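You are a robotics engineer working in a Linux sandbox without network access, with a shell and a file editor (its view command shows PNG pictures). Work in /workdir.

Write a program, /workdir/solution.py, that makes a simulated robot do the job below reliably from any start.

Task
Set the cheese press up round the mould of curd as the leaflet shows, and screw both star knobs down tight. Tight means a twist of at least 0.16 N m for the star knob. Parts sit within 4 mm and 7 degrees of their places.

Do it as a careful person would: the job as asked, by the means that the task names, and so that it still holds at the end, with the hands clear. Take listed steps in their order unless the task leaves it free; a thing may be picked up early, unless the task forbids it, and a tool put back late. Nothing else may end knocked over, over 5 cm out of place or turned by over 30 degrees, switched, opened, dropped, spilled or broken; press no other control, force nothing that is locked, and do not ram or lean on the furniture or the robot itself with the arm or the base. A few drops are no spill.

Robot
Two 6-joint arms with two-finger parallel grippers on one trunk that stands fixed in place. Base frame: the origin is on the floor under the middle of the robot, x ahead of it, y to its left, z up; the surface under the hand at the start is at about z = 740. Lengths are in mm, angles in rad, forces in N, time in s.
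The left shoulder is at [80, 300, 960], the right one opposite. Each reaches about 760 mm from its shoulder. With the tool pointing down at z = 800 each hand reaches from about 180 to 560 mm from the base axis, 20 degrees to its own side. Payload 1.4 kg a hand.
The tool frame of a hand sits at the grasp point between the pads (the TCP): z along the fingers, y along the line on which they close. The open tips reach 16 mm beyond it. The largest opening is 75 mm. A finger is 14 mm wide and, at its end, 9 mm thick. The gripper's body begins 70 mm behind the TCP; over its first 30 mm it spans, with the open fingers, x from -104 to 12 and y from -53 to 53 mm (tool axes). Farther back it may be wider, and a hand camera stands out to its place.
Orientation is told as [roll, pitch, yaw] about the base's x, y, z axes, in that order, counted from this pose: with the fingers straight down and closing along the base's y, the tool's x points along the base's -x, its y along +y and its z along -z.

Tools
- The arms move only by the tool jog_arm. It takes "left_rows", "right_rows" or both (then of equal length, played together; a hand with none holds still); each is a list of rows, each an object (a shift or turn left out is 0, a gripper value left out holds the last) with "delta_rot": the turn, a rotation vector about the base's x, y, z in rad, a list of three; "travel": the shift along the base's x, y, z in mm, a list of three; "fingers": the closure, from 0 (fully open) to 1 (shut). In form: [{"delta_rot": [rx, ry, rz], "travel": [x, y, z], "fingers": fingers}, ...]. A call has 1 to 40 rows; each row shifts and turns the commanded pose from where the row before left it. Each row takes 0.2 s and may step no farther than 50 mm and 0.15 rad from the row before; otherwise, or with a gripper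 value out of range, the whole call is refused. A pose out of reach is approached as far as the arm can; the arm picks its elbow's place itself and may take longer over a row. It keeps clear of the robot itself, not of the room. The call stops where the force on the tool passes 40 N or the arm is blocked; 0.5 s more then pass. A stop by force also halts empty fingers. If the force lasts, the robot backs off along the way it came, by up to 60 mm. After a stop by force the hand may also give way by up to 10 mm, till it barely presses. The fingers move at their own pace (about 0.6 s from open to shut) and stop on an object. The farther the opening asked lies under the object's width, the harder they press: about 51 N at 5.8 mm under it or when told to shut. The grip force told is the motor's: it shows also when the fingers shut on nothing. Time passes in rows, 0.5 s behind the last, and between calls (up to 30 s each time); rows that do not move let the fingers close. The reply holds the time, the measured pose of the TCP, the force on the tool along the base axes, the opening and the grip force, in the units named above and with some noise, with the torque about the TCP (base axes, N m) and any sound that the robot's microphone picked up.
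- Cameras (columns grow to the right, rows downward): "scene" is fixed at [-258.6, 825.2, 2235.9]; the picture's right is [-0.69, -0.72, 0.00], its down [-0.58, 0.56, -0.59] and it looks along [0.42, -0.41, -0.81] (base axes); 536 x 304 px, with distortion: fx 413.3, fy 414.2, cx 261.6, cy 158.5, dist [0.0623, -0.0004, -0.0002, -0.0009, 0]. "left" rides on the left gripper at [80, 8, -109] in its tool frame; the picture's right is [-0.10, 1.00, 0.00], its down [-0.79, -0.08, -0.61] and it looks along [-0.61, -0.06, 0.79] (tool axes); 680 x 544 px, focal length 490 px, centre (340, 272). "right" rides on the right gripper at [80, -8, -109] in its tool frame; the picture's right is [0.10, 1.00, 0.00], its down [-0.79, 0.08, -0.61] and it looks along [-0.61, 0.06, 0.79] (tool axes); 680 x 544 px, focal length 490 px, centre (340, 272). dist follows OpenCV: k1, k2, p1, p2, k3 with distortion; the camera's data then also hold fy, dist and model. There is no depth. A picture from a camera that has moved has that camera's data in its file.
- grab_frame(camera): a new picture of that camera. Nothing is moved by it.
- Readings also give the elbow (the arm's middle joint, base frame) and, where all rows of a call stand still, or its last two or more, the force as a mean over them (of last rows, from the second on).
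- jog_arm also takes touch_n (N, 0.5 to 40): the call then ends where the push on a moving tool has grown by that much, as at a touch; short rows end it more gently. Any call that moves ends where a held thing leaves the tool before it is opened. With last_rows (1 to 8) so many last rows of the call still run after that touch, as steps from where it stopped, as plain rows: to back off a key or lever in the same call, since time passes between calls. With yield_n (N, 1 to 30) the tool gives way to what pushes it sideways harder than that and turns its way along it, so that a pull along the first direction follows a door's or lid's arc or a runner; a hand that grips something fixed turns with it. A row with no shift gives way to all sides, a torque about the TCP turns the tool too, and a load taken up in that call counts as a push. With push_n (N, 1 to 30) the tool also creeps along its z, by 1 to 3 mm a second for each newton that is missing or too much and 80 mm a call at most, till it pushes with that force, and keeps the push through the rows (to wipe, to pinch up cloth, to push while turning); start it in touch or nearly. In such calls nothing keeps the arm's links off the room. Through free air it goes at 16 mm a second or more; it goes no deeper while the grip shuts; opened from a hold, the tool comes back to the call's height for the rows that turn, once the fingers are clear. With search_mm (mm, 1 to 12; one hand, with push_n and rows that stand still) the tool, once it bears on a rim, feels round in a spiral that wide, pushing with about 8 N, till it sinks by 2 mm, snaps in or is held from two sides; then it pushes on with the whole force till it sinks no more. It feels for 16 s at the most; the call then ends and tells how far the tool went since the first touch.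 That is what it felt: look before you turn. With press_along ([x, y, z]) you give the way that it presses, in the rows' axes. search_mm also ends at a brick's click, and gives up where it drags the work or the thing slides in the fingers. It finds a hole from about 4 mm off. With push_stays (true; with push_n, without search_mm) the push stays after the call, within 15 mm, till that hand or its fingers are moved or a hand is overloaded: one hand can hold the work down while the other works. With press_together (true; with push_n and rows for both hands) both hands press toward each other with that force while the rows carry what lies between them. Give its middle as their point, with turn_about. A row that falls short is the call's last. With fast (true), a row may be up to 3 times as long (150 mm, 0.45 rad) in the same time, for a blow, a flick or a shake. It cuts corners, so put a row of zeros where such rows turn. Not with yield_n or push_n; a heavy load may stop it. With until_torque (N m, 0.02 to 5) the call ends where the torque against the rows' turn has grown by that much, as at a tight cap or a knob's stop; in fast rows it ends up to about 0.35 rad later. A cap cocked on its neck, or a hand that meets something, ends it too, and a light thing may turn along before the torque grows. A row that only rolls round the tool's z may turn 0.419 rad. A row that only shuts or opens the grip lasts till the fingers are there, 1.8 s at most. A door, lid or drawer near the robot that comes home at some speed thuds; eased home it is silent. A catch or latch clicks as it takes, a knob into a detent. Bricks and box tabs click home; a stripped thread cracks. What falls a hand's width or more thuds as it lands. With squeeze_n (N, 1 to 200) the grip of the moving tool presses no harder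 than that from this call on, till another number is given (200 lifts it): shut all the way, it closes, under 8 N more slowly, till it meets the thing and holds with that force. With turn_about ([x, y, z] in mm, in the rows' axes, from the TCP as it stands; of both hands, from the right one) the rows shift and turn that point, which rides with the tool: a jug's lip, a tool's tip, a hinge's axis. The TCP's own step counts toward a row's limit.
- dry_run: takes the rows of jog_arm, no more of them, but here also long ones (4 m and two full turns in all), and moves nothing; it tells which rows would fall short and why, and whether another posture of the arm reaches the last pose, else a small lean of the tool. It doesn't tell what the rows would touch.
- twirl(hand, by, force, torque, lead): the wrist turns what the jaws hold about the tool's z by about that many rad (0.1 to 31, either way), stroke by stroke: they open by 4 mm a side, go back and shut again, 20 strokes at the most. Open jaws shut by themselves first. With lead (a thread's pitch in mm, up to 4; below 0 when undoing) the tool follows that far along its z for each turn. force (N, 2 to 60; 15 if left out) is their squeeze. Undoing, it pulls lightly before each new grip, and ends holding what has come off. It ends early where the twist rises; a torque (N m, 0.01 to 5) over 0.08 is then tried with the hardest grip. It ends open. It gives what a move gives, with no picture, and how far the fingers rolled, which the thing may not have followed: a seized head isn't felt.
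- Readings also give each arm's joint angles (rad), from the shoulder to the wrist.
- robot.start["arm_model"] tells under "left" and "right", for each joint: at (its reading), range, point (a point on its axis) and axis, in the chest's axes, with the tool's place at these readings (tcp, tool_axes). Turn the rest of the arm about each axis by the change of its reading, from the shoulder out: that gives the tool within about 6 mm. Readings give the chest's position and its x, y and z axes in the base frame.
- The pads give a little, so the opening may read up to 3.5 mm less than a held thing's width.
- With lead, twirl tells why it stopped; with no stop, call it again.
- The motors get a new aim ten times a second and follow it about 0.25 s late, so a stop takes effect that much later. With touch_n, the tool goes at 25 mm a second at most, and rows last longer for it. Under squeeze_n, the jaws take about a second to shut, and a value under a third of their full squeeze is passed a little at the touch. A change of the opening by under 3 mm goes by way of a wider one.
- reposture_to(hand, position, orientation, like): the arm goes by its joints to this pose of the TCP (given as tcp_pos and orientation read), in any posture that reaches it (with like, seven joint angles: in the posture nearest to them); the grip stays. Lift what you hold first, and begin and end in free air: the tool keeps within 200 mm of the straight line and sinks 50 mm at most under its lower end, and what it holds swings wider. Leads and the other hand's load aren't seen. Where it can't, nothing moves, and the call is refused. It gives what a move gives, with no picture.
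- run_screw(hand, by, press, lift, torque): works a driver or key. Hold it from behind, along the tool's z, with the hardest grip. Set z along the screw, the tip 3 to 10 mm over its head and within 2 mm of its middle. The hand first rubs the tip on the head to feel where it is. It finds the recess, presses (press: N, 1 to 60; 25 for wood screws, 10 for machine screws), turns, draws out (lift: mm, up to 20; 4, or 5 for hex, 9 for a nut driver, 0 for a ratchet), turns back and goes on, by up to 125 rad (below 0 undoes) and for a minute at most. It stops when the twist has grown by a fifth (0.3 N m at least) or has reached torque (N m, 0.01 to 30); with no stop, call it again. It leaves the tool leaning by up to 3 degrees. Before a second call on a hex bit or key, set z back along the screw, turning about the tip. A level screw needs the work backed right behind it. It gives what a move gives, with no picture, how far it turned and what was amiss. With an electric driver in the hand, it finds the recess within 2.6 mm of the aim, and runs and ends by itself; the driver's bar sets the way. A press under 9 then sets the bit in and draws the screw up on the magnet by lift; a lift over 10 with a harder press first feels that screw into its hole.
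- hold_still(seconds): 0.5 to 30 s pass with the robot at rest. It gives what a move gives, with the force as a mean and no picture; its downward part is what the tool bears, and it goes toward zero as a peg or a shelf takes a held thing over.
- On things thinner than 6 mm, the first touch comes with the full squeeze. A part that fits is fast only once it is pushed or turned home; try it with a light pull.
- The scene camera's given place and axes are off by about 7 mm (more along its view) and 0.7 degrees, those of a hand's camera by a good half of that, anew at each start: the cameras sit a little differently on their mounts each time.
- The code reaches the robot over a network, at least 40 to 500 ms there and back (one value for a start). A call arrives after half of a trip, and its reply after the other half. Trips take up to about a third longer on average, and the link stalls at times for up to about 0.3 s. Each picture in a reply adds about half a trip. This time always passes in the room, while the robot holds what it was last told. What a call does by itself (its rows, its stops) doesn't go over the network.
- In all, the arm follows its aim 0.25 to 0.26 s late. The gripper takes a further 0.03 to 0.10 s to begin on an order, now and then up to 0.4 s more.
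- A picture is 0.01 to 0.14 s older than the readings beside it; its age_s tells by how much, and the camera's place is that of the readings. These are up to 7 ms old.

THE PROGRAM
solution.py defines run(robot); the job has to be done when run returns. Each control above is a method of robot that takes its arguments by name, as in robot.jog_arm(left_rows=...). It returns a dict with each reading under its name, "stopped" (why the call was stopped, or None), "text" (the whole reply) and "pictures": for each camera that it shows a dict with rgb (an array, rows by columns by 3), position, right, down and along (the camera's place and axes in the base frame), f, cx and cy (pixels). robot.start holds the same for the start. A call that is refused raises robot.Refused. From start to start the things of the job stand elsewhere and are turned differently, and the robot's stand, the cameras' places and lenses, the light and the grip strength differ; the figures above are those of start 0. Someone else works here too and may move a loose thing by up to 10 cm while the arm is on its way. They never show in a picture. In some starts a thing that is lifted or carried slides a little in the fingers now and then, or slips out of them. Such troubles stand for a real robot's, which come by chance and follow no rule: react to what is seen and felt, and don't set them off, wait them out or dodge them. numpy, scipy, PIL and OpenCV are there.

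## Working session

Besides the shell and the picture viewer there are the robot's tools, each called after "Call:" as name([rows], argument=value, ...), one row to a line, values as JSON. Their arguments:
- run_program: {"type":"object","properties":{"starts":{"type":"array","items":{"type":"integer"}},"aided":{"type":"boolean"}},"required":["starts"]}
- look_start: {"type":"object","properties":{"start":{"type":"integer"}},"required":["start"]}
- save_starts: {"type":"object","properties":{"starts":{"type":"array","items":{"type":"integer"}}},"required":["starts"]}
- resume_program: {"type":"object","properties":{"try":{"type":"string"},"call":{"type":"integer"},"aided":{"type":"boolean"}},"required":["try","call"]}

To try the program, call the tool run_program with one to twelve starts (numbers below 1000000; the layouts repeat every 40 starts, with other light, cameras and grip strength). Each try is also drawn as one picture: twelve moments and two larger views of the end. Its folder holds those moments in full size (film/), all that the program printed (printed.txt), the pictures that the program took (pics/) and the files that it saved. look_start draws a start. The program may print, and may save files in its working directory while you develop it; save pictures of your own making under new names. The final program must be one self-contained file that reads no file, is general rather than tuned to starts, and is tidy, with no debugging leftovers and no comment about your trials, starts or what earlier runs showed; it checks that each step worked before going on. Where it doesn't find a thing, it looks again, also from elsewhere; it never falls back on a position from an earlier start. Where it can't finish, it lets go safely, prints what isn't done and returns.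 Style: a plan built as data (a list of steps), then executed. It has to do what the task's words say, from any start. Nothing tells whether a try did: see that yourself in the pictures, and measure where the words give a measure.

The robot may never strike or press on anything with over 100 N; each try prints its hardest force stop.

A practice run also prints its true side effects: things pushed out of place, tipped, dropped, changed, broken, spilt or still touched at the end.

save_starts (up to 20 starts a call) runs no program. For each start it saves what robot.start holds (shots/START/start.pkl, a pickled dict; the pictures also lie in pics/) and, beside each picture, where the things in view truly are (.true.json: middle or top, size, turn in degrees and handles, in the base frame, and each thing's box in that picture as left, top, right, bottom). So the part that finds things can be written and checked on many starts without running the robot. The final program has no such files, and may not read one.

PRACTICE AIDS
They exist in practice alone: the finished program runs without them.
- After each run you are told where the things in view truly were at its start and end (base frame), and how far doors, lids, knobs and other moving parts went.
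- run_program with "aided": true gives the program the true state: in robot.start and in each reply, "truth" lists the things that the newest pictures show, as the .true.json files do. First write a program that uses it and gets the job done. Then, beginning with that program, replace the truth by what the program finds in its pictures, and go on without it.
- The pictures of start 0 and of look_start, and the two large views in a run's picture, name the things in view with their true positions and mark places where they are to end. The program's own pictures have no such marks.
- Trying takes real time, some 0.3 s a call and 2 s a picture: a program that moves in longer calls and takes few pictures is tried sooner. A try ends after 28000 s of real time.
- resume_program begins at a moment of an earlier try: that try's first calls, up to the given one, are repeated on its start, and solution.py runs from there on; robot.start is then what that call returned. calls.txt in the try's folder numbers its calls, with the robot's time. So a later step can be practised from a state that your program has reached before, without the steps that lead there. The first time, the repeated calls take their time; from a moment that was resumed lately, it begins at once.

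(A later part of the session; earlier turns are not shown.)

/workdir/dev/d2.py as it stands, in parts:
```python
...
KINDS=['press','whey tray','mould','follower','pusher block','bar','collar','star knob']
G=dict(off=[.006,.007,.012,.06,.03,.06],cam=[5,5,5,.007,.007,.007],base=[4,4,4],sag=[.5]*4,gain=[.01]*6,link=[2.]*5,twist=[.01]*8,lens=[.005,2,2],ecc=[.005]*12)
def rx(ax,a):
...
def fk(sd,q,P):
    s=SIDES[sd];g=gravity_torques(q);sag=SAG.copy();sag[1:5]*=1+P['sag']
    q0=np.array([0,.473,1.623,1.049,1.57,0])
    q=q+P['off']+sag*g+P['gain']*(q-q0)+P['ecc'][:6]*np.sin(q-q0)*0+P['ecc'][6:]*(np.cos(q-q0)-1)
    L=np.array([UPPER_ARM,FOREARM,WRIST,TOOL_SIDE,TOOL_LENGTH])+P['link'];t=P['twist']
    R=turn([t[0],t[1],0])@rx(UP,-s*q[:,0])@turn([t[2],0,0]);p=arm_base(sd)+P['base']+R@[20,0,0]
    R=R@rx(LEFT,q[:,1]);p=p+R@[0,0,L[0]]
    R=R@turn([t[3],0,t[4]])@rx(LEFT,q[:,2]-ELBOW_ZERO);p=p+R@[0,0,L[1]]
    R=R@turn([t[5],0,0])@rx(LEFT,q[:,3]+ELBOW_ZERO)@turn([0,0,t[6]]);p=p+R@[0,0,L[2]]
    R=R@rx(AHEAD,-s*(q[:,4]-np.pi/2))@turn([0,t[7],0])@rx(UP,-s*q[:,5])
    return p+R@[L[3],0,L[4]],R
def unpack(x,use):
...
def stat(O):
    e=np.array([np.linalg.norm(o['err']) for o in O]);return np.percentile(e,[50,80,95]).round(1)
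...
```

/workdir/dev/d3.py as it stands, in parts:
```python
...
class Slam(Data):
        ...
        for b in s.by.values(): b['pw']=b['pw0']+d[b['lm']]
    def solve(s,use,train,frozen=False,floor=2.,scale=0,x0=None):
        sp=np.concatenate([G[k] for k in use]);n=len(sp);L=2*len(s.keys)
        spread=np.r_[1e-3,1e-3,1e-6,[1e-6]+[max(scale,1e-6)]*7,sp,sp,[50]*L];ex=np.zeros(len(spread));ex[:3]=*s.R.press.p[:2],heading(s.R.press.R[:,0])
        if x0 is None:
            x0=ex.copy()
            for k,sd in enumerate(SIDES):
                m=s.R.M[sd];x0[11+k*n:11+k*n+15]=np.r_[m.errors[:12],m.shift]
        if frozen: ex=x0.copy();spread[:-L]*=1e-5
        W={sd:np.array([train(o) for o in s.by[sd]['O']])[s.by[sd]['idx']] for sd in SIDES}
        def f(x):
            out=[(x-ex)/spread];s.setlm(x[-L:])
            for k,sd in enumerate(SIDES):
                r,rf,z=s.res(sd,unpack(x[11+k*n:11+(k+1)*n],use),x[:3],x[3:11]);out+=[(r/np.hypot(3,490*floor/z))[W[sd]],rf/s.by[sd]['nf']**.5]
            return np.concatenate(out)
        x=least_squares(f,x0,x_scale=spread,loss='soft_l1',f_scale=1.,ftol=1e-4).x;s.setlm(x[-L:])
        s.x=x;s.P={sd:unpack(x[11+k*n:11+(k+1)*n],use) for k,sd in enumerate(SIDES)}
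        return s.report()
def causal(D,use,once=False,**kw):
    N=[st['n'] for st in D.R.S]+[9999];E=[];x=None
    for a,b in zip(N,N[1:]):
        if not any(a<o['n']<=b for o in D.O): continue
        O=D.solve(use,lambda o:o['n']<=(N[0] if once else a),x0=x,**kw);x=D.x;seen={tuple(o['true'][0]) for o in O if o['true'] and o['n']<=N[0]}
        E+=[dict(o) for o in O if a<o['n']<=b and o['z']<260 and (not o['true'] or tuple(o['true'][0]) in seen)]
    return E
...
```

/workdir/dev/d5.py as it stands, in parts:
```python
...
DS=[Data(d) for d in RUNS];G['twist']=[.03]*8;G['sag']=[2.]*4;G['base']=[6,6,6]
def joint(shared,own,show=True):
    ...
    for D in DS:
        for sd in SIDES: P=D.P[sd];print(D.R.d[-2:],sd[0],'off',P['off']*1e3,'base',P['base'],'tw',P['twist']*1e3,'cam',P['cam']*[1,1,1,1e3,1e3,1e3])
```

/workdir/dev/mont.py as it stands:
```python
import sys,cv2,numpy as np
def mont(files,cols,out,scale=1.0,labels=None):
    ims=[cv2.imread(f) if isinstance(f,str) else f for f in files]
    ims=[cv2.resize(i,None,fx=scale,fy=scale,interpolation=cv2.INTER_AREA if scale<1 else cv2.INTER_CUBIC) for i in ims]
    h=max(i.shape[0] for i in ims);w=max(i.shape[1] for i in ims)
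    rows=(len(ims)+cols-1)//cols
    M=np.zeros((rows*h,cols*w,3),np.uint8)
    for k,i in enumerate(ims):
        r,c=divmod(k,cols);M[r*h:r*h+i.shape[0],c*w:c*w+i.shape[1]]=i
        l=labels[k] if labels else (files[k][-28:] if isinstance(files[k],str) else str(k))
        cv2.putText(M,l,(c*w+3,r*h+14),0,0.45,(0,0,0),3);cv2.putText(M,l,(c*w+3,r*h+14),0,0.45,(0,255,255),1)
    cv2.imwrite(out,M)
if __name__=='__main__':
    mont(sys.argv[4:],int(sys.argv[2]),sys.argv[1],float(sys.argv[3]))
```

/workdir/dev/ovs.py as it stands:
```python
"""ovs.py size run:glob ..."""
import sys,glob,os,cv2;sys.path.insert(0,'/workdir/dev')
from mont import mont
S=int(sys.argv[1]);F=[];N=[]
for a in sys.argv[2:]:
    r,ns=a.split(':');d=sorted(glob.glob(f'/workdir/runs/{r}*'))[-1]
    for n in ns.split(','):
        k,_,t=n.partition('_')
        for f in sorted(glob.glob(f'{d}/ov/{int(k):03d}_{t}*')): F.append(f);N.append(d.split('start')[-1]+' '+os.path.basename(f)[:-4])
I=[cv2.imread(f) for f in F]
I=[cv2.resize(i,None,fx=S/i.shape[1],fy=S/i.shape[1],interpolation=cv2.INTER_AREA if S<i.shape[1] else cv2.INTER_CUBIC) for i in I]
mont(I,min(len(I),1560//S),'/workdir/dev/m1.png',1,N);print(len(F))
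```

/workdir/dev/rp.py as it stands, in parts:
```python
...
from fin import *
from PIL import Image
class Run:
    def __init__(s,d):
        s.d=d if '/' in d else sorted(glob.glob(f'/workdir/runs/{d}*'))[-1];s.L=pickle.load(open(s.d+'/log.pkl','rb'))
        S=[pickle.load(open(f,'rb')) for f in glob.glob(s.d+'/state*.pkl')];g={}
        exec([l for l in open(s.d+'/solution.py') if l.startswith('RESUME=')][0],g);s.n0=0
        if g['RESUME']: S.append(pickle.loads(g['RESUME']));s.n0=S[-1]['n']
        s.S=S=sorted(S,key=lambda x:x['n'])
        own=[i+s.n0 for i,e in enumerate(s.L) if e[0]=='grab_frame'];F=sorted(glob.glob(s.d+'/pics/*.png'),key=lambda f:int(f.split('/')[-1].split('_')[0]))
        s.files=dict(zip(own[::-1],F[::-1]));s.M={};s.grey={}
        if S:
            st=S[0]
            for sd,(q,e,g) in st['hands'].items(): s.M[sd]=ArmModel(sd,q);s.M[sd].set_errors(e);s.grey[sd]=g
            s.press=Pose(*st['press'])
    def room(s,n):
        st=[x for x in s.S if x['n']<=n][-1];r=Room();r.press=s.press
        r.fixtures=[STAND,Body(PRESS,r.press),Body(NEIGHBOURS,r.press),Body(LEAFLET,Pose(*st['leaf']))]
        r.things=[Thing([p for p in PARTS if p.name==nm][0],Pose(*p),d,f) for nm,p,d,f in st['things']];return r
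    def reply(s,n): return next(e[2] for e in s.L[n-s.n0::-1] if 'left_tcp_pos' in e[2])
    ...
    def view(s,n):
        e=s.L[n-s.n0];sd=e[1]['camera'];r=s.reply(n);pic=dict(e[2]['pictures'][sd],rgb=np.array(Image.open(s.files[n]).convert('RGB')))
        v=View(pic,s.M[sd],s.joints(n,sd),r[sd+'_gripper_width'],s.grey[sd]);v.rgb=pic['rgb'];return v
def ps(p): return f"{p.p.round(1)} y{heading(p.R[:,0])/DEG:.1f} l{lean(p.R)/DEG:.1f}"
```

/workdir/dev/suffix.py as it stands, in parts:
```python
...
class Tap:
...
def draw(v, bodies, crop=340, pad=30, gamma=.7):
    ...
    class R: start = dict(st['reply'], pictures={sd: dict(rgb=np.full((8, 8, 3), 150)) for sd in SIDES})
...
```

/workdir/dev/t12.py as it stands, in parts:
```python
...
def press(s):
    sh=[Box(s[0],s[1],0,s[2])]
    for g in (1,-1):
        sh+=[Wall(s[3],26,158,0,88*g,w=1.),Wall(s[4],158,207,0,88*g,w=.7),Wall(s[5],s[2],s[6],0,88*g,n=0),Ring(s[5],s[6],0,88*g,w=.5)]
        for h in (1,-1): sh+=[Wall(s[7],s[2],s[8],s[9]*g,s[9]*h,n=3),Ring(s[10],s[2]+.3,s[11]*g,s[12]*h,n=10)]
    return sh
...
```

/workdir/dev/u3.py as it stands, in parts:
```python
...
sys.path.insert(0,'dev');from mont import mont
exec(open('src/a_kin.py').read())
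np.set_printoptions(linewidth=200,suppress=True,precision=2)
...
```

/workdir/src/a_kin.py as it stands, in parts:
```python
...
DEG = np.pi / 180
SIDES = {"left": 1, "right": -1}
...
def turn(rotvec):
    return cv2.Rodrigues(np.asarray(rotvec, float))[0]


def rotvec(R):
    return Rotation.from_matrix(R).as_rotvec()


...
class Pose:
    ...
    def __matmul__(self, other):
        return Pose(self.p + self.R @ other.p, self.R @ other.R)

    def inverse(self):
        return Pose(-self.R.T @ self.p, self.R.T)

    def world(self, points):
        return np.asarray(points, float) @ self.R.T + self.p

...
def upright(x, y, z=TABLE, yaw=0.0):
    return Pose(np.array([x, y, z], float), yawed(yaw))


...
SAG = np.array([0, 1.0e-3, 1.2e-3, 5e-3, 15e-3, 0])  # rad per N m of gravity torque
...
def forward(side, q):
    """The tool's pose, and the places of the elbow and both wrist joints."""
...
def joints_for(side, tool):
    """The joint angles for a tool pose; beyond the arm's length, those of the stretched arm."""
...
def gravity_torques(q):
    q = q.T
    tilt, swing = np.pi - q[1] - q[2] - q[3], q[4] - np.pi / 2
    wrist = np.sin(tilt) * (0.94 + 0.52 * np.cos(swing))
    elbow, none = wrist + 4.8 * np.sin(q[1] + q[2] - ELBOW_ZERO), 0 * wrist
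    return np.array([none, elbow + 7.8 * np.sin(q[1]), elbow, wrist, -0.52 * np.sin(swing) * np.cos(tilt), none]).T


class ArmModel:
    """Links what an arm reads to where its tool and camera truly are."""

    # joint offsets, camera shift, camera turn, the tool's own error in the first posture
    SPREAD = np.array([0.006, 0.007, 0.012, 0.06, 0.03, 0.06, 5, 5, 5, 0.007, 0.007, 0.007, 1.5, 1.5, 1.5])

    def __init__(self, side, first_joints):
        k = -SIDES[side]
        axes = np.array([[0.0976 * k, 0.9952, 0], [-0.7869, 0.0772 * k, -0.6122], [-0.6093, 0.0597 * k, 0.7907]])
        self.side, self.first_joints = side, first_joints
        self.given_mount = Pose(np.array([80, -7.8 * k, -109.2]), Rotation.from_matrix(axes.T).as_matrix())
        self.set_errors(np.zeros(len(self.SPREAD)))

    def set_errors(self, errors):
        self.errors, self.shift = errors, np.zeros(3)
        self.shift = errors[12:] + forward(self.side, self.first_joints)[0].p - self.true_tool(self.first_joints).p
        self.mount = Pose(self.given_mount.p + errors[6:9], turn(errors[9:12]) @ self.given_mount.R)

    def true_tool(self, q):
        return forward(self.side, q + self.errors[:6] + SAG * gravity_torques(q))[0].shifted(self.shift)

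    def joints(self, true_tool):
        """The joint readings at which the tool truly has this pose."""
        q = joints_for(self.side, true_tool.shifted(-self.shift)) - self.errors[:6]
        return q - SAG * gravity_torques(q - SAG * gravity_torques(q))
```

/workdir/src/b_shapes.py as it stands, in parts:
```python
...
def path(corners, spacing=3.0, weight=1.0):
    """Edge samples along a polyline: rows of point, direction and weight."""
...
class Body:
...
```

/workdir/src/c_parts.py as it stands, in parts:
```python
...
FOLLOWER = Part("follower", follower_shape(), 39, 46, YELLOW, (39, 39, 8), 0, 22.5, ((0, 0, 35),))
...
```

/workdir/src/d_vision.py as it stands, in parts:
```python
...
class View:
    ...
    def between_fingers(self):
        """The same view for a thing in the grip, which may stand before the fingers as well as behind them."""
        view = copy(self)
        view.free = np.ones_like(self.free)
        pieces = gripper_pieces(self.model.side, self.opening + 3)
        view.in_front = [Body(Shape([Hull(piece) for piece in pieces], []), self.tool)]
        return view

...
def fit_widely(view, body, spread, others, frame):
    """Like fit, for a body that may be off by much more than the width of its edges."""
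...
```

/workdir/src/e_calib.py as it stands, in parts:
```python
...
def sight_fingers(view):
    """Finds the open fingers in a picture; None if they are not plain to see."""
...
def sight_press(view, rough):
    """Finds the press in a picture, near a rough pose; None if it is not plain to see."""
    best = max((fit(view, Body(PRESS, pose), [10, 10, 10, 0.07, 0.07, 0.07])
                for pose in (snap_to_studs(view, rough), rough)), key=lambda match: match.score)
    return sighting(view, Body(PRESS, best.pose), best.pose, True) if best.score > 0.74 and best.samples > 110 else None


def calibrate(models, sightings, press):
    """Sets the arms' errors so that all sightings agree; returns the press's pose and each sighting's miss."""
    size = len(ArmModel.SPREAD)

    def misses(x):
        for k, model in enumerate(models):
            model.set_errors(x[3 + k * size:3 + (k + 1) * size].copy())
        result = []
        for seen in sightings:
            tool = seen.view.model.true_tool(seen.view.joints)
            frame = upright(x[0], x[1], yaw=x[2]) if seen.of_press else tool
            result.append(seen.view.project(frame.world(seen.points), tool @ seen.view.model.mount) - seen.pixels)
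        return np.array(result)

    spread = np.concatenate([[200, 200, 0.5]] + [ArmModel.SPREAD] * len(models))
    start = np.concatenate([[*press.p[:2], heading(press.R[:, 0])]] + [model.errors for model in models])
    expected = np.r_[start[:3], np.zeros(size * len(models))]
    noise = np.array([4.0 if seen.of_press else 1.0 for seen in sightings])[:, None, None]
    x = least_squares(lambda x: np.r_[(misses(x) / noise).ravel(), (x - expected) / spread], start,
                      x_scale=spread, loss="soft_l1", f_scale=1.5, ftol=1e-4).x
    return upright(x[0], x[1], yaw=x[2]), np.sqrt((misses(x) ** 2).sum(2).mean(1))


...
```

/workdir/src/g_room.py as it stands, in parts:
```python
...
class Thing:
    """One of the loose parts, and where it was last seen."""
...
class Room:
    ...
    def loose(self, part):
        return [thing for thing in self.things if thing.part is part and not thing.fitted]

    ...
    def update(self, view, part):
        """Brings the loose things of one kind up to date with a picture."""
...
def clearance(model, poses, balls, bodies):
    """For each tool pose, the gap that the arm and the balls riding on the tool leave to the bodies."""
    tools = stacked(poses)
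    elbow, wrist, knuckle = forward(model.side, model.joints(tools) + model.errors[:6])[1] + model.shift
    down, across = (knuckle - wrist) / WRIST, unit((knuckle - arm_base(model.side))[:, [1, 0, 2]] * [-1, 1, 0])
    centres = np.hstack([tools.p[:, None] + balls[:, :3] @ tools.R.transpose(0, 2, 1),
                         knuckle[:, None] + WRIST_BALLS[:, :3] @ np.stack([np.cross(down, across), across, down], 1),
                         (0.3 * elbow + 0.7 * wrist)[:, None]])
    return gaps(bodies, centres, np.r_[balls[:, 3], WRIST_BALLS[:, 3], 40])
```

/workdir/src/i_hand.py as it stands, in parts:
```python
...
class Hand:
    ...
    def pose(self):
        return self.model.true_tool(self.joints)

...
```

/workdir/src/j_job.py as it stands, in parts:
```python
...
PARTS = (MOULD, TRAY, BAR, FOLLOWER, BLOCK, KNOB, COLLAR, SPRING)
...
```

```bash
cd /workdir; export OMP_NUM_THREADS=1; python - <<'E'
s=open('dev/d2.py').read()
s=s.replace("ecc=[.005]*12)","ecc=[.005]*12,tool=[4.]*3,tilt=[.01]*2,trot=[.02]*2)")
s=s.replace("R=turn([t[0],t[1],0])","R=turn([t[0]+P['tilt'][0],t[1]+P['tilt'][1],0])").replace("return p+R@[L[3],0,L[4]],R","return p+R@([L[3],0,L[4]]+P['tool']),R@turn([*P['trot'],0])")
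open('dev/d2.py','w').write(s)
s=open('dev/d5.py').read()
s=s.replace("""'tw',P['twist']*1e3,""","""'tilt',P['tilt']*1e3,'tool',P['tool'],'trot',P['trot']*1e3,""")
open('dev/d5.py','w').write(s)
E
time (python dev/d5.py "[(['tilt'],[]),(['tilt','link'],[]),(['tilt'],['tool']),(['tilt'],['tilt'])]" > /tmp/a & python dev/d5.py "[(['tilt'],['trot']),(['tilt','link'],['tilt','tool','trot'])]" >/tmp/b; wait; cat /tmp/a; cat /tmp/b)
```

```text
['tilt'] [] cost 5203 [ 7.6 12.8 17.7] {'tilt': array([ -1.2, -17.2])}
['tilt', 'link'] [] cost 4803 [ 7.3 11.7 17.1] {'link': array([-0.6,  1.1,  1.1,  0.6, -2. ]), 'tilt': array([ -1.5, -17.5])}
['tilt'] ['tool'] cost 4762 [ 7.3 11.9 17.3] {'tilt': array([ -0.8, -15.9])}
['tilt'] ['tilt'] cost 4869 [ 7.2 12.1 17.6] {'tilt': array([ -2.2, -18.5])}
scale [-0.  -0.5 -0.2 -0.1 -1.4 -0.1  0.3  0.9]
42 l off [ -8.7  -0.1   3.5 -19.3 -39.3  47.9] base [-3.7  4.7 -1.5] tilt [  0.8 -18.6] tool [0. 0. 0.] trot [0. 0.] cam [ 1.6  0.4  0.4  0.4 -0.1 -3.2]
42 r off [ -9.    7.4   4.1 -24.6 -31.8 -42.9] base [-4.5  0.  -1.3] tilt [ -0.7 -24.5] tool [0. 0. 0.] trot [0. 0.] cam [-1.  -3.2 -1.7  0.8 -2.   0.2]
47 l off [  2.3  14.5  -1.  -53.4  -6.4  -9.4] base [-11.8   3.2  -1.2] tilt [ -6.9 -27.3] tool [0. 0. 0.] trot [0. 0.] cam [-1.6  1.7  2.6  2.9  2.2  2.5]
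47 r off [  3.6  -5.3  -3.8  38.4   8.2 -15.8] base [ 8.8  1.4 -4. ] tilt [  0.1 -10.4] tool [0. 0. 0.] trot [0. 0.] cam [  5.6  -0.8  -6.8   7.  -10.2   1.1]
61 l off [ 14.4  -0.5 -10.2  14.7  34.1  -1.3] base [ 2.3  1.2 -3. ] tilt [-11.7 -10.4] tool [0. 0. 0.] trot [0. 0.] cam [ 4.2  2.6 -4.6 -0.7 -1.4  0.6]
61 r off [  6.8   3.6  -2.7 -63.4  28.6   6. ] base [-16.    2.1   1.3] tilt [ -3.7 -20.5] tool [0. 0. 0.] trot [0. 0.] cam [-1.2  1.2  4.2  6.1  3.5  1.3]
t2 l off [ -6.6   2.4  -0.6 -15.8 -36.1  49.4] base [-4.5  5.7 -3.2] tilt [ -1.3 -21.7] tool [0. 0. 0.] trot [0. 0.] cam [ 1.2 -1.4 -0.2 -0.6 -6.2  0.7]
t2 r off [ -8.2  -2.4   1.3 -20.2 -31.4 -43.4] base [-3.9 -1.1 -2.6] tilt [ -4.1 -17.9] tool [0. 0. 0.] trot [0. 0.] cam [ 4.5 -3.1 -1.8  2.  -3.6 -2.2]
t7 l off [  5.9  15.1   1.7 -52.3  -4.   -5.7] base [-11.6   4.2  -1.1] tilt [ -7.9 -30.1] tool [0. 0. 0.] trot [0. 0.] cam [ 4.3 -1.9 -2.7  5.3 -4.6  3.3]
t7 r off [  0.4   5.2  -7.3  38.2   3.4 -17.8] base [ 8.   1.3 -0.2] tilt [  0.3 -11.9] tool [0. 0. 0.] trot [0. 0.] cam [ 0.5  0.4  2.3  1.7 -4.7  1.2]
54 l off [ 14.3  -3.8   5.7  25.3  43.9 -78.3] base [ 5.8 -4.4 -7. ] tilt [ -3.6 -22.5] tool [0. 0. 0.] trot [0. 0.] cam [ 1.1  0.2 -2.1 -3.1  2.7  0.1]
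54 r off [ 8.4  4.9 -4.2 36.5 19.  46.7] base [ 7.6 -2.  -4. ] tilt [  2.  -20.1] tool [0. 0. 0.] trot [0. 0.] cam [-1.  -2.1  0.9  5.8  7.3  3.4]
65 l off [  6.7  13.6 -10.1 -11.5  12.  -35.8] base [-5.1 -1.3  0.1] tilt [ -3.2 -21.1] tool [0. 0. 0.] trot [0. 0.] cam [-5.5  1.9  4.6  8.1  4.6  2.5]
65 r off [  5.2  -1.9   5.8 -34.   20.1  44.1] base [-6.9 -1.3 -1.5] tilt [  1.8 -21. ] tool [0. 0. 0.] trot [0. 0.] cam [-2.6  1.9  7.2 -0.5 -2.2 -6.1]
71 l off [ -2.8  -0.3 -10.4  21.3 -20.8  11. ] base [ 2.7  3.2 -4.6] tilt [ -2.2 -13.6] tool [0. 0. 0.] trot [0. 0.] cam [-1.6 -0.8 -0.5  0.7 -1.8  1.1]
71 r off [ 5.7  1.9  1.9 -0.8 11.9 45.5] base [ 0.1 -0.4  1. ] tilt [ -2.9 -18.9] tool [0. 0. 0.] trot [0. 0.] cam [ 0.9  0.3  0.5 -5.   4.1 -0.4]
17 l off [  9.1  -4.9   4.1  51.6  24.2 -17.3] base [14.1 -1.3 -4.1] tilt [ -1.9 -12.3] tool [0. 0. 0.] trot [0. 0.] cam [-5.3 -1.5 -0.9 -3.5  2.4 -2.5]
17 r off [ -1.4   4.4   8.3  27.4 -13.9 -69.5] base [ 8.7 -0.5 -4. ] tilt [  6.3 -26.9] tool [0. 0. 0.] trot [0. 0.] cam [-1.2 -3.9  2.2 -5.2  0.5 -3.7]
31 l off [ -5.1   1.7  -3.4  17.3 -22.9  12.6] base [ 4.1  3.5 -2.7] tilt [ -3.3 -15.2] tool [0. 0. 0.] trot [0. 0.] cam [-0.5 -0.2  4.8 -0.2 -0.1  2.7]
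31 r off [-0.6 -0.5  3.2  1.   8.6 32.8] base [ 0.1  1.5 -1.3] tilt [ -5.3 -23.4] tool [0. 0. 0.] trot [0. 0.] cam [ 1.8 -1.4  4.4  2.8  4.8  2.8]
['tilt'] ['trot'] cost 5133 [ 7.5 12.8 17.8] {'tilt': array([ -1.1, -17.1])}
['tilt', 'link'] ['tilt', 'tool', 'trot'] cost 4324 [ 6.6 10.6 16.1] {'link': array([-0.4,  1.1,  1.7,  0.3, -1.9]), 'tilt': array([ -2.1, -18.1])}
scale [-0.  -0.3  0.1  0.3 -1.2  0.   0.4  1.1]
42 l off [ -7.8  -5.2   4.7 -15.1 -38.2  48.6] base [-2.5  4.2  1.1] tilt [  2.4 -13.9] tool [1.5 0.7 0.5] trot [ 2.8 -4.7] cam [ 1.2  0.2  0.9 -0.4 -0.1 -2.9]
42 r off [ -8.4   7.5   6.  -25.1 -31.2 -42.3] base [-5.6  0.  -1.6] tilt [  0.3 -27.1] tool [-0.7 -0.5 -1.2] trot [-1.2  1.4] cam [-1.2 -3.1 -1.6  1.4 -0.9  0.4]
47 l off [  1.4  14.6   1.4 -54.2  -6.1 -12.4] base [-12.1   3.5  -0.3] tilt [ -7.9 -26.9] tool [-0.5 -0.8 -1.4] trot [1.7 4.1] cam [-1.4  1.   2.8 -1.  -0.2 -0.4]
47 r off [  2.4  -4.9  -1.8  38.2   6.5 -15.1] base [ 8.8  1.3 -0.6] tilt [-0.6 -9.3] tool [0.4 0.4 0.9] trot [ 3.5 -8.6] cam [ 4.5 -1.2 -7.2  4.9 -3.  -0.6]
61 l off [13.9 -1.8 -5.2 13.3 34.3 -1.5] base [ 2.4  1.6 -3.8] tilt [-12.9 -11.5] tool [-0.4 -0.7 -1. ] trot [-0.6 -3.9] cam [ 4.1  2.6 -4.6 -0.5 -0.2  0.7]
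61 r off [  4.8   0.3   1.7 -65.3  28.4   4.4] base [-13.9   1.9   7.7] tilt [ -4.  -10.7] tool [2.4 1.6 0.4] trot [ 3.1 -4.2] cam [-1.2  0.8  4.6  4.3  1.5 -0.3]
t2 l off [ -3.9   2.5   3.1 -16.1 -34.7  50.5] base [-4.2  4.9  0.9] tilt [  1.3 -20.3] tool [0.7 1.7 1. ] trot [ 7.2 -7.8] cam [ 0.6 -1.9 -0.3 -3.7 -2.3 -0.5]
t2 r off [-10.   -2.4   6.1 -21.9 -32.4 -45.8] base [-4.2 -2.7 -2.3] tilt [ -0.1 -19.5] tool [-2.   2.  -0.1] trot [2.1 0.9] cam [ 4.3 -2.9 -2.1  3.2 -1.  -1. ]
t7 l off [  5.2  10.6  -1.1 -44.6   2.3  -8.6] base [-12.1   1.9  -2.2] tilt [ -5.3 -26.3] tool [-1.2  0.8 -2.4] trot [11.3 -1.6] cam [ 3.9 -2.9 -2.9  0.4 -1.8 -0.2]
t7 r off [ -1.6   2.7  -6.6  41.2   3.9 -18.3] base [ 8.4  1.5 -1.6] tilt [  0.8 -10. ] tool [-0.2  1.3 -1.7] trot [ 3.  -4.9] cam [ 0.2  0.3  2.1  1.1 -2.1  0.7]
54 l off [ 13.3  -1.    5.9  26.3  43.1 -79.4] base [ 5.5 -3.9 -5.9] tilt [ -4.6 -23.1] tool [-0.4 -0.4 -1.1] trot [-0.7  3. ] cam [ 1.3 -0.  -1.7 -4.3 -0.1 -0.7]
54 r off [ 9.4  2.6 -2.3 37.  20.  49.4] base [ 7.6 -1.6 -1.6] tilt [  0.2 -18.9] tool [ 0.9 -0.6  0. ] trot [-0.5  3.3] cam [-1.1 -2.3  1.8  4.7  3.4  1.8]
65 l off [  5.3  12.8 -12.   -7.   11.8 -40.8] base [-5.1 -1.6  1. ] tilt [ -2.9 -19.9] tool [ 0.1 -0.6 -0.1] trot [4.6 3.3] cam [-5.   1.   5.   3.1 -0.1 -1.4]
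65 r off [  4.6   0.2   5.5 -31.7  19.5  39.8] base [-7.7 -1.5  0.3] tilt [  2.5 -23.7] tool [-0.5 -0.   1.4] trot [-5.1 -1.3] cam [-2.6  2.8  7.   4.3 -1.1 -2.3]
71 l off [ -3.8   2.3  -8.5  20.6 -21.3  10. ] base [ 2.3  3.7 -2.7] tilt [ -3.2 -16.1] tool [ 0.2 -0.8  0.3] trot [ 0.3 -1.4] cam [-1.8 -0.9 -0.5 -0.3 -1.   0.3]
71 r off [ 4.8  0.7  0.1  2.5 11.7 42.4] base [ 0.2 -1.1  0.5] tilt [ -1.6 -18.9] tool [0.4 0.9 0.1] trot [-1.8  2.4] cam [ 1.1  0.8  0.8 -2.4  1.3  1.6]
17 l off [  8.3  -0.5   3.8  51.5  22.9 -17.5] base [13.3 -0.7 -4.1] tilt [ -4.1 -16.1] tool [-0.4 -0.4 -1.4] trot [-3.   4.5] cam [-5.3 -1.3 -0.4 -2.5  0.3 -2.1]
17 r off [ -2.9   3.7   9.4  27.9 -14.3 -73.3] base [ 7.4  0.3 -4.2] tilt [  5.2 -29. ] tool [-0.5 -0.6 -1.5] trot [-5.8  2.1] cam [-1.4 -2.9  2.4  0.   0.7  0.1]
31 l off [ -4.6   4.1  -4.8  17.7 -22.4  11.6] base [ 3.  3. -3.] tilt [ -3.4 -17. ] tool [ 0.   0.7 -1.7] trot [2.6 0.9] cam [-0.6 -0.6  4.8 -2.4  0.   1.2]
31 r off [ 0.1 -2.7 -3.3 10.   8.4 33.6] base [ 0.9  1.5 -1.9] tilt [ -5.7 -22.3] tool [ 1.2 -0.6  1.2] trot [0.1 0.4] cam [ 2.1 -1.6  4.8  1.9  1.6  1.9]
real	0m57.823s
user	1m30.654s
sys	0m1.013s
```

```bash
cd /workdir; export OMP_NUM_THREADS=1; cat > dev/d6.py <<'E'
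from d5 import *
G['tilt']=[.006,.008];G['tool']=[1.5]*3
x=joint(['tilt','tool'],B+['tilt','tool']);E=[]
for D in DS:
    for sd in SIDES:
        q=D.R.M[sd].first_joints;p,R=fk(sd,q[None],D.P[sd]);t=forward(sd,q)[0];P=D.P[sd];E.append(np.r_[p[0]-t.p,P['off']*1e3,P['tilt']*1e3*[SIDES[sd],1],P['tool'],P['cam']*[1,1,1,1e3,1e3,1e3]]);print(D.R.d[-2:],sd[0],p[0]-t.p,rotvec(R[0]@t.R.T)/DEG)
print(np.mean(E,0),np.std(E,0),x[:8]*100,sep='\n')
E
python dev/d6.py
```

```text
['tilt', 'tool'] ['tilt', 'tool'] cost 4525 [ 6.9 11.2 16.7] {'tool': array([  508.6,   211.7, -1265.6]), 'tilt': array([ -2. , -16.5])}
42 l [-2.1 -1.   1.1] [-2.  -1.   3.4]
42 r [-1.1  0.3 -0.3] [ 1.7 -1.5  1.9]
47 l [-0.3  0.8 -1.1] [-0.6 -3.1 -0.6]
47 r [-0.8  0.6  0.9] [-0.5  1.9  1.1]
61 l [ 0.3  1.  -0.4] [ 1.3  0.3 -0.9]
61 r [-9.1 -9.5  5.7] [-3.6 -1.3  0. ]
t2 l [-2.2 -0.1  0.2] [-2.  -1.1  3.4]
t2 r [ 0.4 -0.7 -0.7] [ 1.7 -1.5  2.1]
t7 l [-0.7  0.9 -0.4] [-0.4 -3.  -0.5]
t7 r [-0.4  0.6  2.1] [-0.2  2.2  1. ]
54 l [-2.   1.2 -0.7] [ 2.4  1.2 -5.3]
54 r [-2.  -0.   1.6] [-1.2  1.7 -2.3]
65 l [-1.1 -0.6  1.3] [ 0.6 -0.9 -2.5]
65 r [-1.1 -0.6  0.2] [-1.1 -2.1 -2.2]
71 l [-1.1 -0.2 -0. ] [-1.3  0.6  0.8]
71 r [-1.2  1.7  2.9] [-0.9 -0.1 -2.2]
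17 l [-0.4  0.3  0.2] [ 1.3  2.9 -1.6]
17 r [-1.5 -1.4  1. ] [1.1 1.4 3.8]
31 l [-0.7  0.6  0.6] [-1.4  0.8  1.1]
31 r [-1.9  0.9  2.7] [-0.9 -0.3 -1.9]
[ -1.5  -0.3   0.9   1.6   0.6   0.1  -1.8   0.8  -1.8  -0.8 -17.3   0.5   0.2  -1.3   0.1  -0.4   0.8   1.5  -0.5   0.5]
[ 1.9  2.3  1.6  6.7  5.   5.8 33.2 24.1 39.   3.8  5.1  0.9  0.7  0.9  2.9  1.8  3.4  3.7  3.9  2.5]
[-0.  -0.3 -0.   0.3 -1.3  0.   0.4  1.1]
```

```bash
cd /workdir; export OMP_NUM_THREADS=1; cat > dev/d7.py <<'E'
from d3 import *
import d2
G.update(off=[.007,.006,.007,.04,.03,.045],cam=[3.5,3.5,3.5,.004,.004,.004],base=[1,1,1.3],tilt=[.0045,.0065],tool=[1.1]*3)
fk0=d2.fk;Q0=np.array([[0,.473,1.623,1.049,1.57,0]])
def fk1(sd,q,P):
    P=dict(P,tilt=P['tilt']+[0,-.0175],tool=P['tool']+[.5,0,-1.3]);b=P['base'];P['base']=np.zeros(3)
    p,R=fk0(sd,np.r_[Q0,q],P);return p[1:]-p[0]+forward(sd,Q0[0])[0].p+b+[-1.1,0,.6],R[1:]
U=['off','cam','base','tilt','tool']
for d in sys.argv[1:]:
    d2.fk=fk0;D=Slam(d);print(d,'now',stat(causal(D,U[:3],True,frozen=True)),end=' ');d2.fk=fk1
    for sd in SIDES: D.R.M[sd].shift=np.zeros(3)
    D.solve(U,lambda o:o['kind']=='press' and o['n']<24,freepress=True);x=D.x.copy();D.R.press=upright(x[0],x[1],yaw=x[2]);print(np.round(x[:3],1),end=' ')
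    print('press',stat(causal(D,U,True,frozen=True,x00=x)),'survey',stat(causal(D,U,True,x00=x)),'online',stat(causal(D,U,x00=x)),flush=True)
E
python - <<'E'
s=open('dev/d3.py').read()
s=s.replace("scale=0,x0=None):","scale=0,x0=None,freepress=False):").replace("        if x0 is None:","        if freepress: spread[:3]=200,200,.5\n        if x0 is None:")
s=s.replace("def causal(D,use,once=False,**kw):","def causal(D,use,once=False,x00=None,**kw):").replace("E=[];x=None","E=[];x=x00").replace("        O=D.solve(use,lambda o:o['n']<=(N[0] if once else a),x0=x,**kw);","        O=O if once and a>N[0] and 'O' in dir() else D.solve(use,lambda o:o['n']<=(N[0] if once else a),x0=x,**kw);")
open('dev/d3.py','w').write(s)
E
time (python dev/d7.py 014_start42 014_start47 014_start61 013_start2 013_start7 >/tmp/a & python dev/d7.py 014_start54 014_start65 014_start71 013_start17 013_start31 >/tmp/b; wait; cat /tmp/a /tmp/b)
```

```text
014_start42 now [2.2 3.1 4.7] [450.7  95.6  -0. ] press [1.4 2.5 4.4] survey [1.1 2.  4. ] online [1.1 1.5 2.1]
014_start47 now [1.8 3.3 4.1] [ 503.4 -103.2    0. ] press [1.7 2.6 3.7] survey [1.1 2.  3.2] online [1.  1.8 2.8]
014_start61 now [6.7 6.9 7.6] [ 555.  -104.5   -0. ] press [3.  3.2 4.2] survey [2.2 2.3 2.7] online [2.2 2.3 2.7]
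013_start2 now [1.8 3.5 3.7] [451.4  94.8  -0. ] press [1.6 1.9 2.6] survey [1.7 2.1 2.5] online [0.8 2.  2.5]
013_start7 now [2.5 4.2 4.5] [ 502.6 -104.9   -0. ] press [2.1 3.3 4.2] survey [1.4 3.2 4. ] online [1.6 3.2 4. ]
014_start54 now [1.8 2.8 3.9] [455.4 -54.4   0. ] press [1.6 2.4 3.5] survey [1.3 2.  3. ] online [1.1 2.6 3.5]
014_start65 now [1.4 2.7 3.3] [453.6  46.3   0. ] press [1.  1.4 2.1] survey [0.9 1.7 2. ] online [0.9 1.5 2.1]
014_start71 now [1.3 2.  2.6] [552.8  -5.    0. ] press [2.3 2.7 3.2] survey [1.7 2.5 2.6] online [2.2 2.7 3.3]
013_start17 now [1.8 2.5 3.1] [452.8  44.7  -0. ] press [1.3 1.8 2.6] survey [0.9 1.4 1.9] online [0.8 1.3 1.9]
013_start31 now [3.1 4.8 6.5] [553.   -5.9  -0. ] press [1.7 3.2 5.3] survey [1.9 3.3 5.2] online [1.9 3.3 5.2]
real	1m39.387s
user	3m10.072s
sys	0m1.692s
```

```bash
cd /workdir; export OMP_NUM_THREADS=1; for s in 42 47 54 65; do grep -A9 "plan spring" runs/014_start$s/lines.txt | grep -E "plan|match|load" | head -8 | cut -c1-120; done; python dev/ovs.py 300 014_start65:162,164 $(for s in 42 47 54; do echo 014_start$s:$(grep -A9 "plan spring" runs/014_start$s/lines.txt | grep -E "match|load" | head -6 | sed 's/\[\([0-9]*\)\].*/\1/' | paste -sd,); done)
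```

```text
[157] plan spring [340.7 -98.6 740.4] y180.0 l0.0 left tilt 25 cost 1.1 yaw -60>-20 direct 3s
[161]  match spring [ 338.5 -103.9  741. ] y134.9 l0.0 shift [-2.2 -5.3  0.6] 0.83 0.93
[163]  match spring [ 337.9 -104.3  741.7] y134.7 l0.0 shift [-0.7 -0.5  0.7] 0.69 0.91
[181] plan spring [ 302.3 -250.6  740. ] y-90.0 l0.0 left tilt 35 cost 1.2 yaw -70>-40 direct 5s
[185]  match spring [ 298.2 -255.3  740.7] y179.9 l0.0 shift [-4.3 -4.   0.6] 0.74 0.79
[187]  match spring [ 297.9 -255.5  741.1] y179.8 l0.0 shift [-0.3 -0.2  0.4] 0.60 0.80
[162] plan spring [ 505.  -286.7  740.3] y-0.0 l0.0 right tilt 35 cost 2.4 yaw -20>30 direct 2s
[165]  match spring [ 505.5 -288.4  740. ] y-45.0 l0.0 shift [ 0.5 -1.7 -0.3] 0.87 0.91
[167]  match spring [ 505.8 -290.2  740.4] y-45.1 l0.0 shift [ 0.3 -1.9  0.4] 0.75 0.85
[186] plan spring [ 451.1 -353.2  740.1] y-90.0 l0.0 right tilt 25 cost 1.2 yaw -40>10 direct 3s
[189]  match spring [ 452.6 -353.9  740.5] y-0.1 l0.0 shift [ 1.5 -0.6  0.4] 0.85 0.92
[191]  match spring [ 452.3 -355.2  740.9] y-0.2 l0.0 shift [-0.2 -1.4  0.4] 0.80 0.92
[170] plan spring [374.4 -96.9 740.5] y-90.1 l0.0 right tilt 35 cost 3.1 yaw -0>40 direct 1s
[173]  match spring [375.9 -97.9 740.8] y-90.1 l0.0 shift [ 1.5 -1.   0.2] 0.73 0.88
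[175]  match spring [375.5 -98.5 740.6] y-90.1 l0.0 shift [-0.4 -0.5 -0.2] 0.63 0.84
[193] plan spring [ 309.9 -410.9  739.9] y0.0 l0.0 right tilt 15 cost 0.7 yaw -30>20 direct 2s
[196]  match spring [ 310.1 -411.3  739.7] y0.1 l0.0 shift [-0.5 -0.1 -0.2] 0.91 0.84
[198]  match spring [ 310.6 -411.3  739.4] y0.2 l0.0 shift [ 0.5 -0.  -0.3] 0.84 0.95
[202]  load shift [-0.1 -1.1  0. ] turn [ 0.4  0.1 -0.1] 0.84
[159] plan spring [465.  -77.8 740. ] y-135.0 l0.0 right tilt 47 cost 3.6 yaw -265>51 direct 0s
[162]  match spring [465.7 -78.1 740.5] y-45.2 l0.0 shift [ 0.7 -0.3  0.6] 0.80 0.69
[164]  match spring [465.3 -78.6 741. ] y-45.3 l0.0 shift [-0.4 -0.5  0.4] 0.56 0.61
[168]  load shift [3.4 0.1 1.6] turn [-0.1  1.3  0.1] 0.57
[181] plan spring [452.9 136.3 897.5] y-99.2 l0.2 left tilt 25 cost 1.1 yaw -19>-19 direct 4s
[185]  match spring None shift [3.2 1.9 0.1] 0.56 0.00
[186] plan spring [452.9 136.3 897.5] y-99.2 l0.2 left tilt 25 cost 1.1 yaw -19>-19 direct 4s
[188]  match spring None shift [ 2.3  4.6 -0.1] 0.46 0.00
15
```

View /workdir/dev/m1.png

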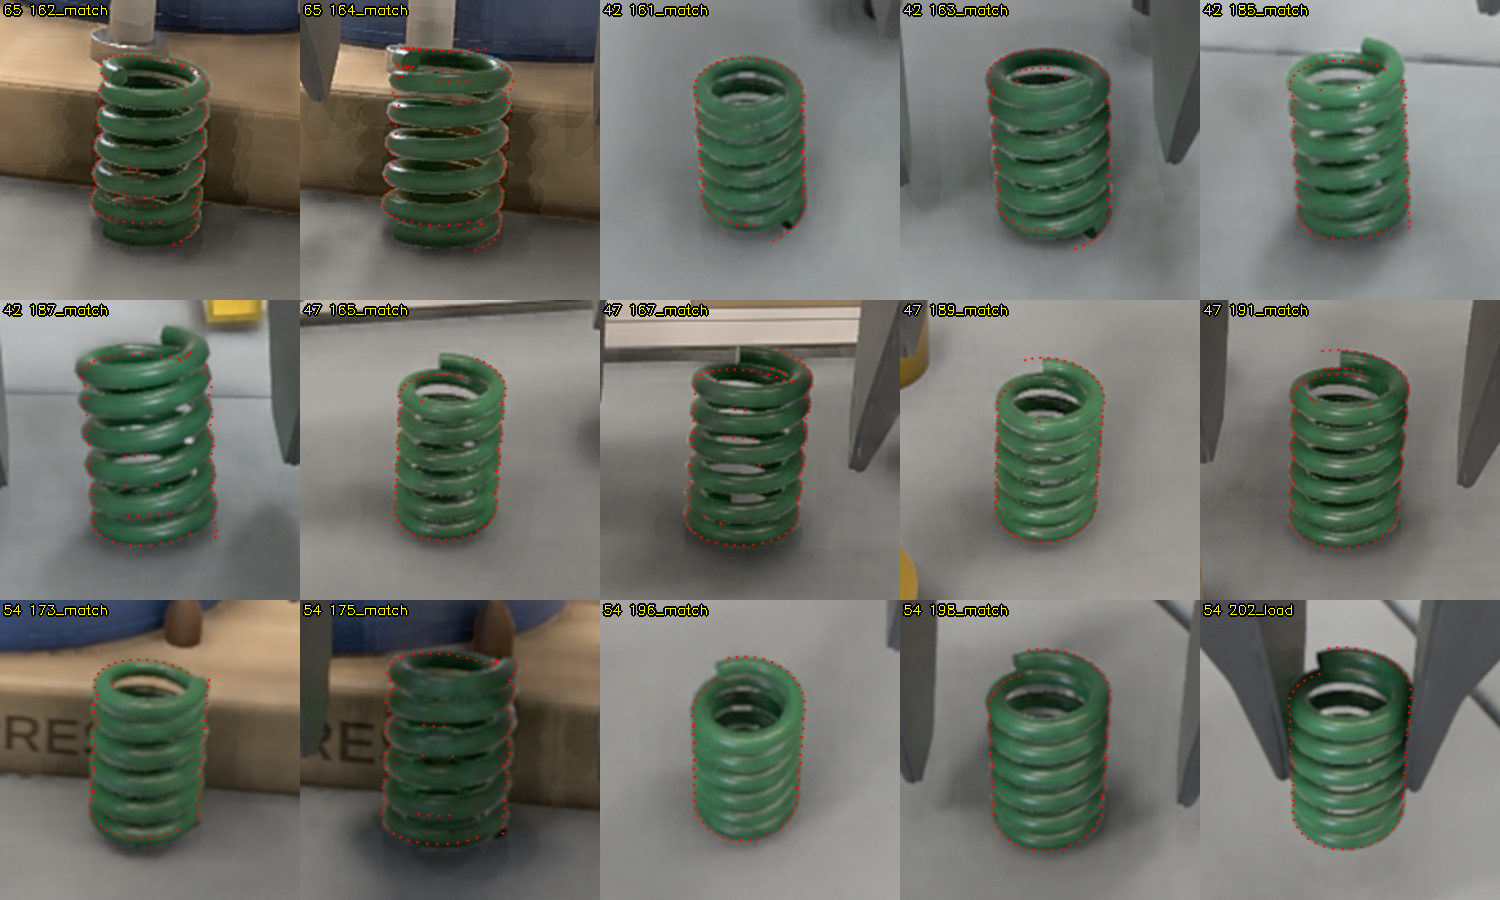

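```bash
cd /workdir; export OMP_NUM_THREADS=1; cp -r src src_v014; python - <<'E'
s=open('src/a_kin.py').read()
a=s.index('class ArmModel:')
s=s[:a]+'''class ArmModel:
    """Links what an arm reads to where its tool and camera truly are."""

    # The usual size and the spread of: the joints' offsets, the camera's shift and turn, the tool's error in the
    # first posture, the base's lean, and the tool's shift on the wrist
    USUAL = np.r_[np.zeros(12), -1.1, 0, 0.6, 0, -0.0175, 0.5, 0, -1.3]
    SPREAD = np.r_[0.007, 0.006, 0.007, 0.04, 0.03, 0.045, [3.5] * 3, [0.004] * 3, 1, 1, 1.3, 0.0045, 0.0065, [1.1] * 3]

    def __init__(self, side, first_joints):
        k = -SIDES[side]
        axes = np.array([[0.0976 * k, 0.9952, 0], [-0.7869, 0.0772 * k, -0.6122], [-0.6093, 0.0597 * k, 0.7907]])
        self.side, self.first_joints = side, first_joints
        self.given_mount = Pose(np.array([80, -7.8 * k, -109.2]), Rotation.from_matrix(axes.T).as_matrix())
        self.set_errors(self.USUAL)

    def set_errors(self, errors):
        self.errors, self.base, self.tip = errors, Pose(np.zeros(3), turn([*errors[15:17], 0])), upright(*errors[17:])
        self.base.p = errors[12:15] + forward(self.side, self.first_joints)[0].p - self.true_tool(self.first_joints).p
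        self.mount = Pose(self.given_mount.p + errors[6:9], turn(errors[9:12]) @ self.given_mount.R)

    def true_tool(self, q):
        return self.base @ forward(self.side, q + self.errors[:6] + SAG * gravity_torques(q))[0] @ self.tip

    def true_joints(self, true_tool):
        return joints_for(self.side, self.base.inverse() @ true_tool @ self.tip.inverse())

    def joints(self, true_tool):
        """The joint readings at which the tool truly has this pose."""
        q = self.true_joints(true_tool) - self.errors[:6]
        return q - SAG * gravity_torques(q - SAG * gravity_torques(q))
'''
s=s.replace("return Pose(self.p + self.R @ other.p, self.R @ other.R)","return Pose(self.p + (self.R @ other.p[..., None])[..., 0], self.R @ other.R)")
open('src/a_kin.py','w').write(s)
s=open('src/g_room.py').read()
s=s.replace("forward(model.side, model.joints(tools) + model.errors[:6])[1] + model.shift","model.base.world(forward(model.side, model.true_joints(tools))[1])")
open('src/g_room.py','w').write(s)
s=open('src/e_calib.py').read()
s=s.replace("expected = np.r_[start[:3], np.zeros(size * len(models))]","expected = np.concatenate([start[:3]] + [ArmModel.USUAL] * len(models))")
open('src/e_calib.py','w').write(s)
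s=open('dev/rp.py').read()
s=s.replace("""            for sd,(q,e,g) in st['hands'].items(): s.M[sd]=ArmModel(sd,q);s.M[sd].set_errors(e);s.grey[sd]=g
            s.press=Pose(*st['press'])
""","""            s.press=s.press0=Pose(*st['press'])
            for sd,(q,e,g) in st['hands'].items(): s.M[sd]=ArmModel(sd,q);s.M[sd].set_errors(np.r_[e,np.zeros(20-len(e))]);s.grey[sd]=g
            if len(e)<20: s.recal()
    def recal(s):
        f=s.d+'/recal.pkl'
        if not os.path.exists(f):
            S=[]
            for sd in SIDES:
                ns=[n for n in sorted(s.files) if s.L[n][1]['camera']==sd and n<24];k=0
                for n in ns:
                    v=s.view(n);x=sight_press(v,s.press)
                    if x and k<5: S.append(x);k+=1
                S+=[x for x in (sight_fingers(s.view(n)) for n in ns[:3]) if x][:2]
            p,ms=calibrate(list(s.M.values()),S,s.press);pickle.dump((p.p,p.R,{sd:m.errors for sd,m in s.M.items()}),open(f,'wb'))
        p,R,E=pickle.load(open(f,'rb'));s.press=Pose(p,R)
        for sd in SIDES: s.M[sd].set_errors(E[sd])
""").replace("from PIL import Image","from PIL import Image\nimport os").replace("Thing([p for p in PARTS if p.name==nm][0],Pose(*p),d,f)","Thing([p for p in PARTS if p.name==nm][0],s.press@s.press0.inverse()@Pose(*p),d,f)")
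open('dev/rp.py','w').write(s)
E
cat > dev/z4.py <<'E'
from rp import *
I=[]
for run in '014_start42 014_start47 014_start54 014_start65 014_start71 013_start17 014_start61 013_start2 013_start7 013_start31'.split():
    R=Run(run);print(run,ps(R.press))
    L=[int(l[1:].split(']')[0]) for l in open(R.d+'/lines.txt') if 'match follower' in l][:2]
    for n in L if len(I)<12 else []:
        room=R.room(n);v=R.view(n).between_fingers();th=room.loose(FOLLOWER)[0];b=th.body
        m=fit_widely(v,b,np.array([4,4,3,.003,.003,.001]),[],Pose(b.pose.p,np.eye(3)));print(n,m.pose.p-b.pose.p,m.score);I.append(draw(v,[Body(b.shape,m.pose)],crop=390,pad=8))
mont(I,4,'dev/m1.png',1,['']*12)
E
python dev/z4.py
```

```text
014_start42 [450.9  95.4 740. ] y-0.2 l0.0
92 [-1.45 -1.58  0.99] 0.7311573919945485
94 [-1.29 -1.75  0.79] 0.6971425965661183
014_start47 [ 503.1 -104.1  740. ] y0.0 l0.0
96 [ 1.38 -0.56  1.92] 0.6959823554260491
98 [ 1.42 -0.55  1.95] 0.6895169889453999
014_start54 [455.3 -54.7 740. ] y0.6 l0.0
97 [ 1.64 -1.04  2.47] 0.7488451971619812
99 [ 1.62 -2.01  2.14] 0.6901863734095008
014_start65 [453.9  45.9 740. ] y0.4 l0.0
92 [-1.33 -0.41  1.02] 0.7211852821482886
94 [-1.52 -0.97  0.92] 0.6929663216954545
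014_start71 [552.8  -5.2 740. ] y0.1 l0.0
115 [-0.17 -2.73  1.95] 0.743703379207069
117 [-0.82 -0.25  1.63] 0.674692020844391
013_start17 [452.8  44.6 740. ] y-0.2 l0.0
97 [-0.16  0.36  2.66] 0.7065932554527162
100 [-0.08  1.29  1.96] 0.7037846640416026
014_start61 [560.  -99.7 740. ] y0.3 l0.0
013_start2 [450.8  94.6 740. ] y-0.5 l0.0
013_start7 [ 502.6 -105.6  740. ] y-0.4 l0.0
013_start31 [553.2  -6.  740. ] y-0.2 l0.0
```

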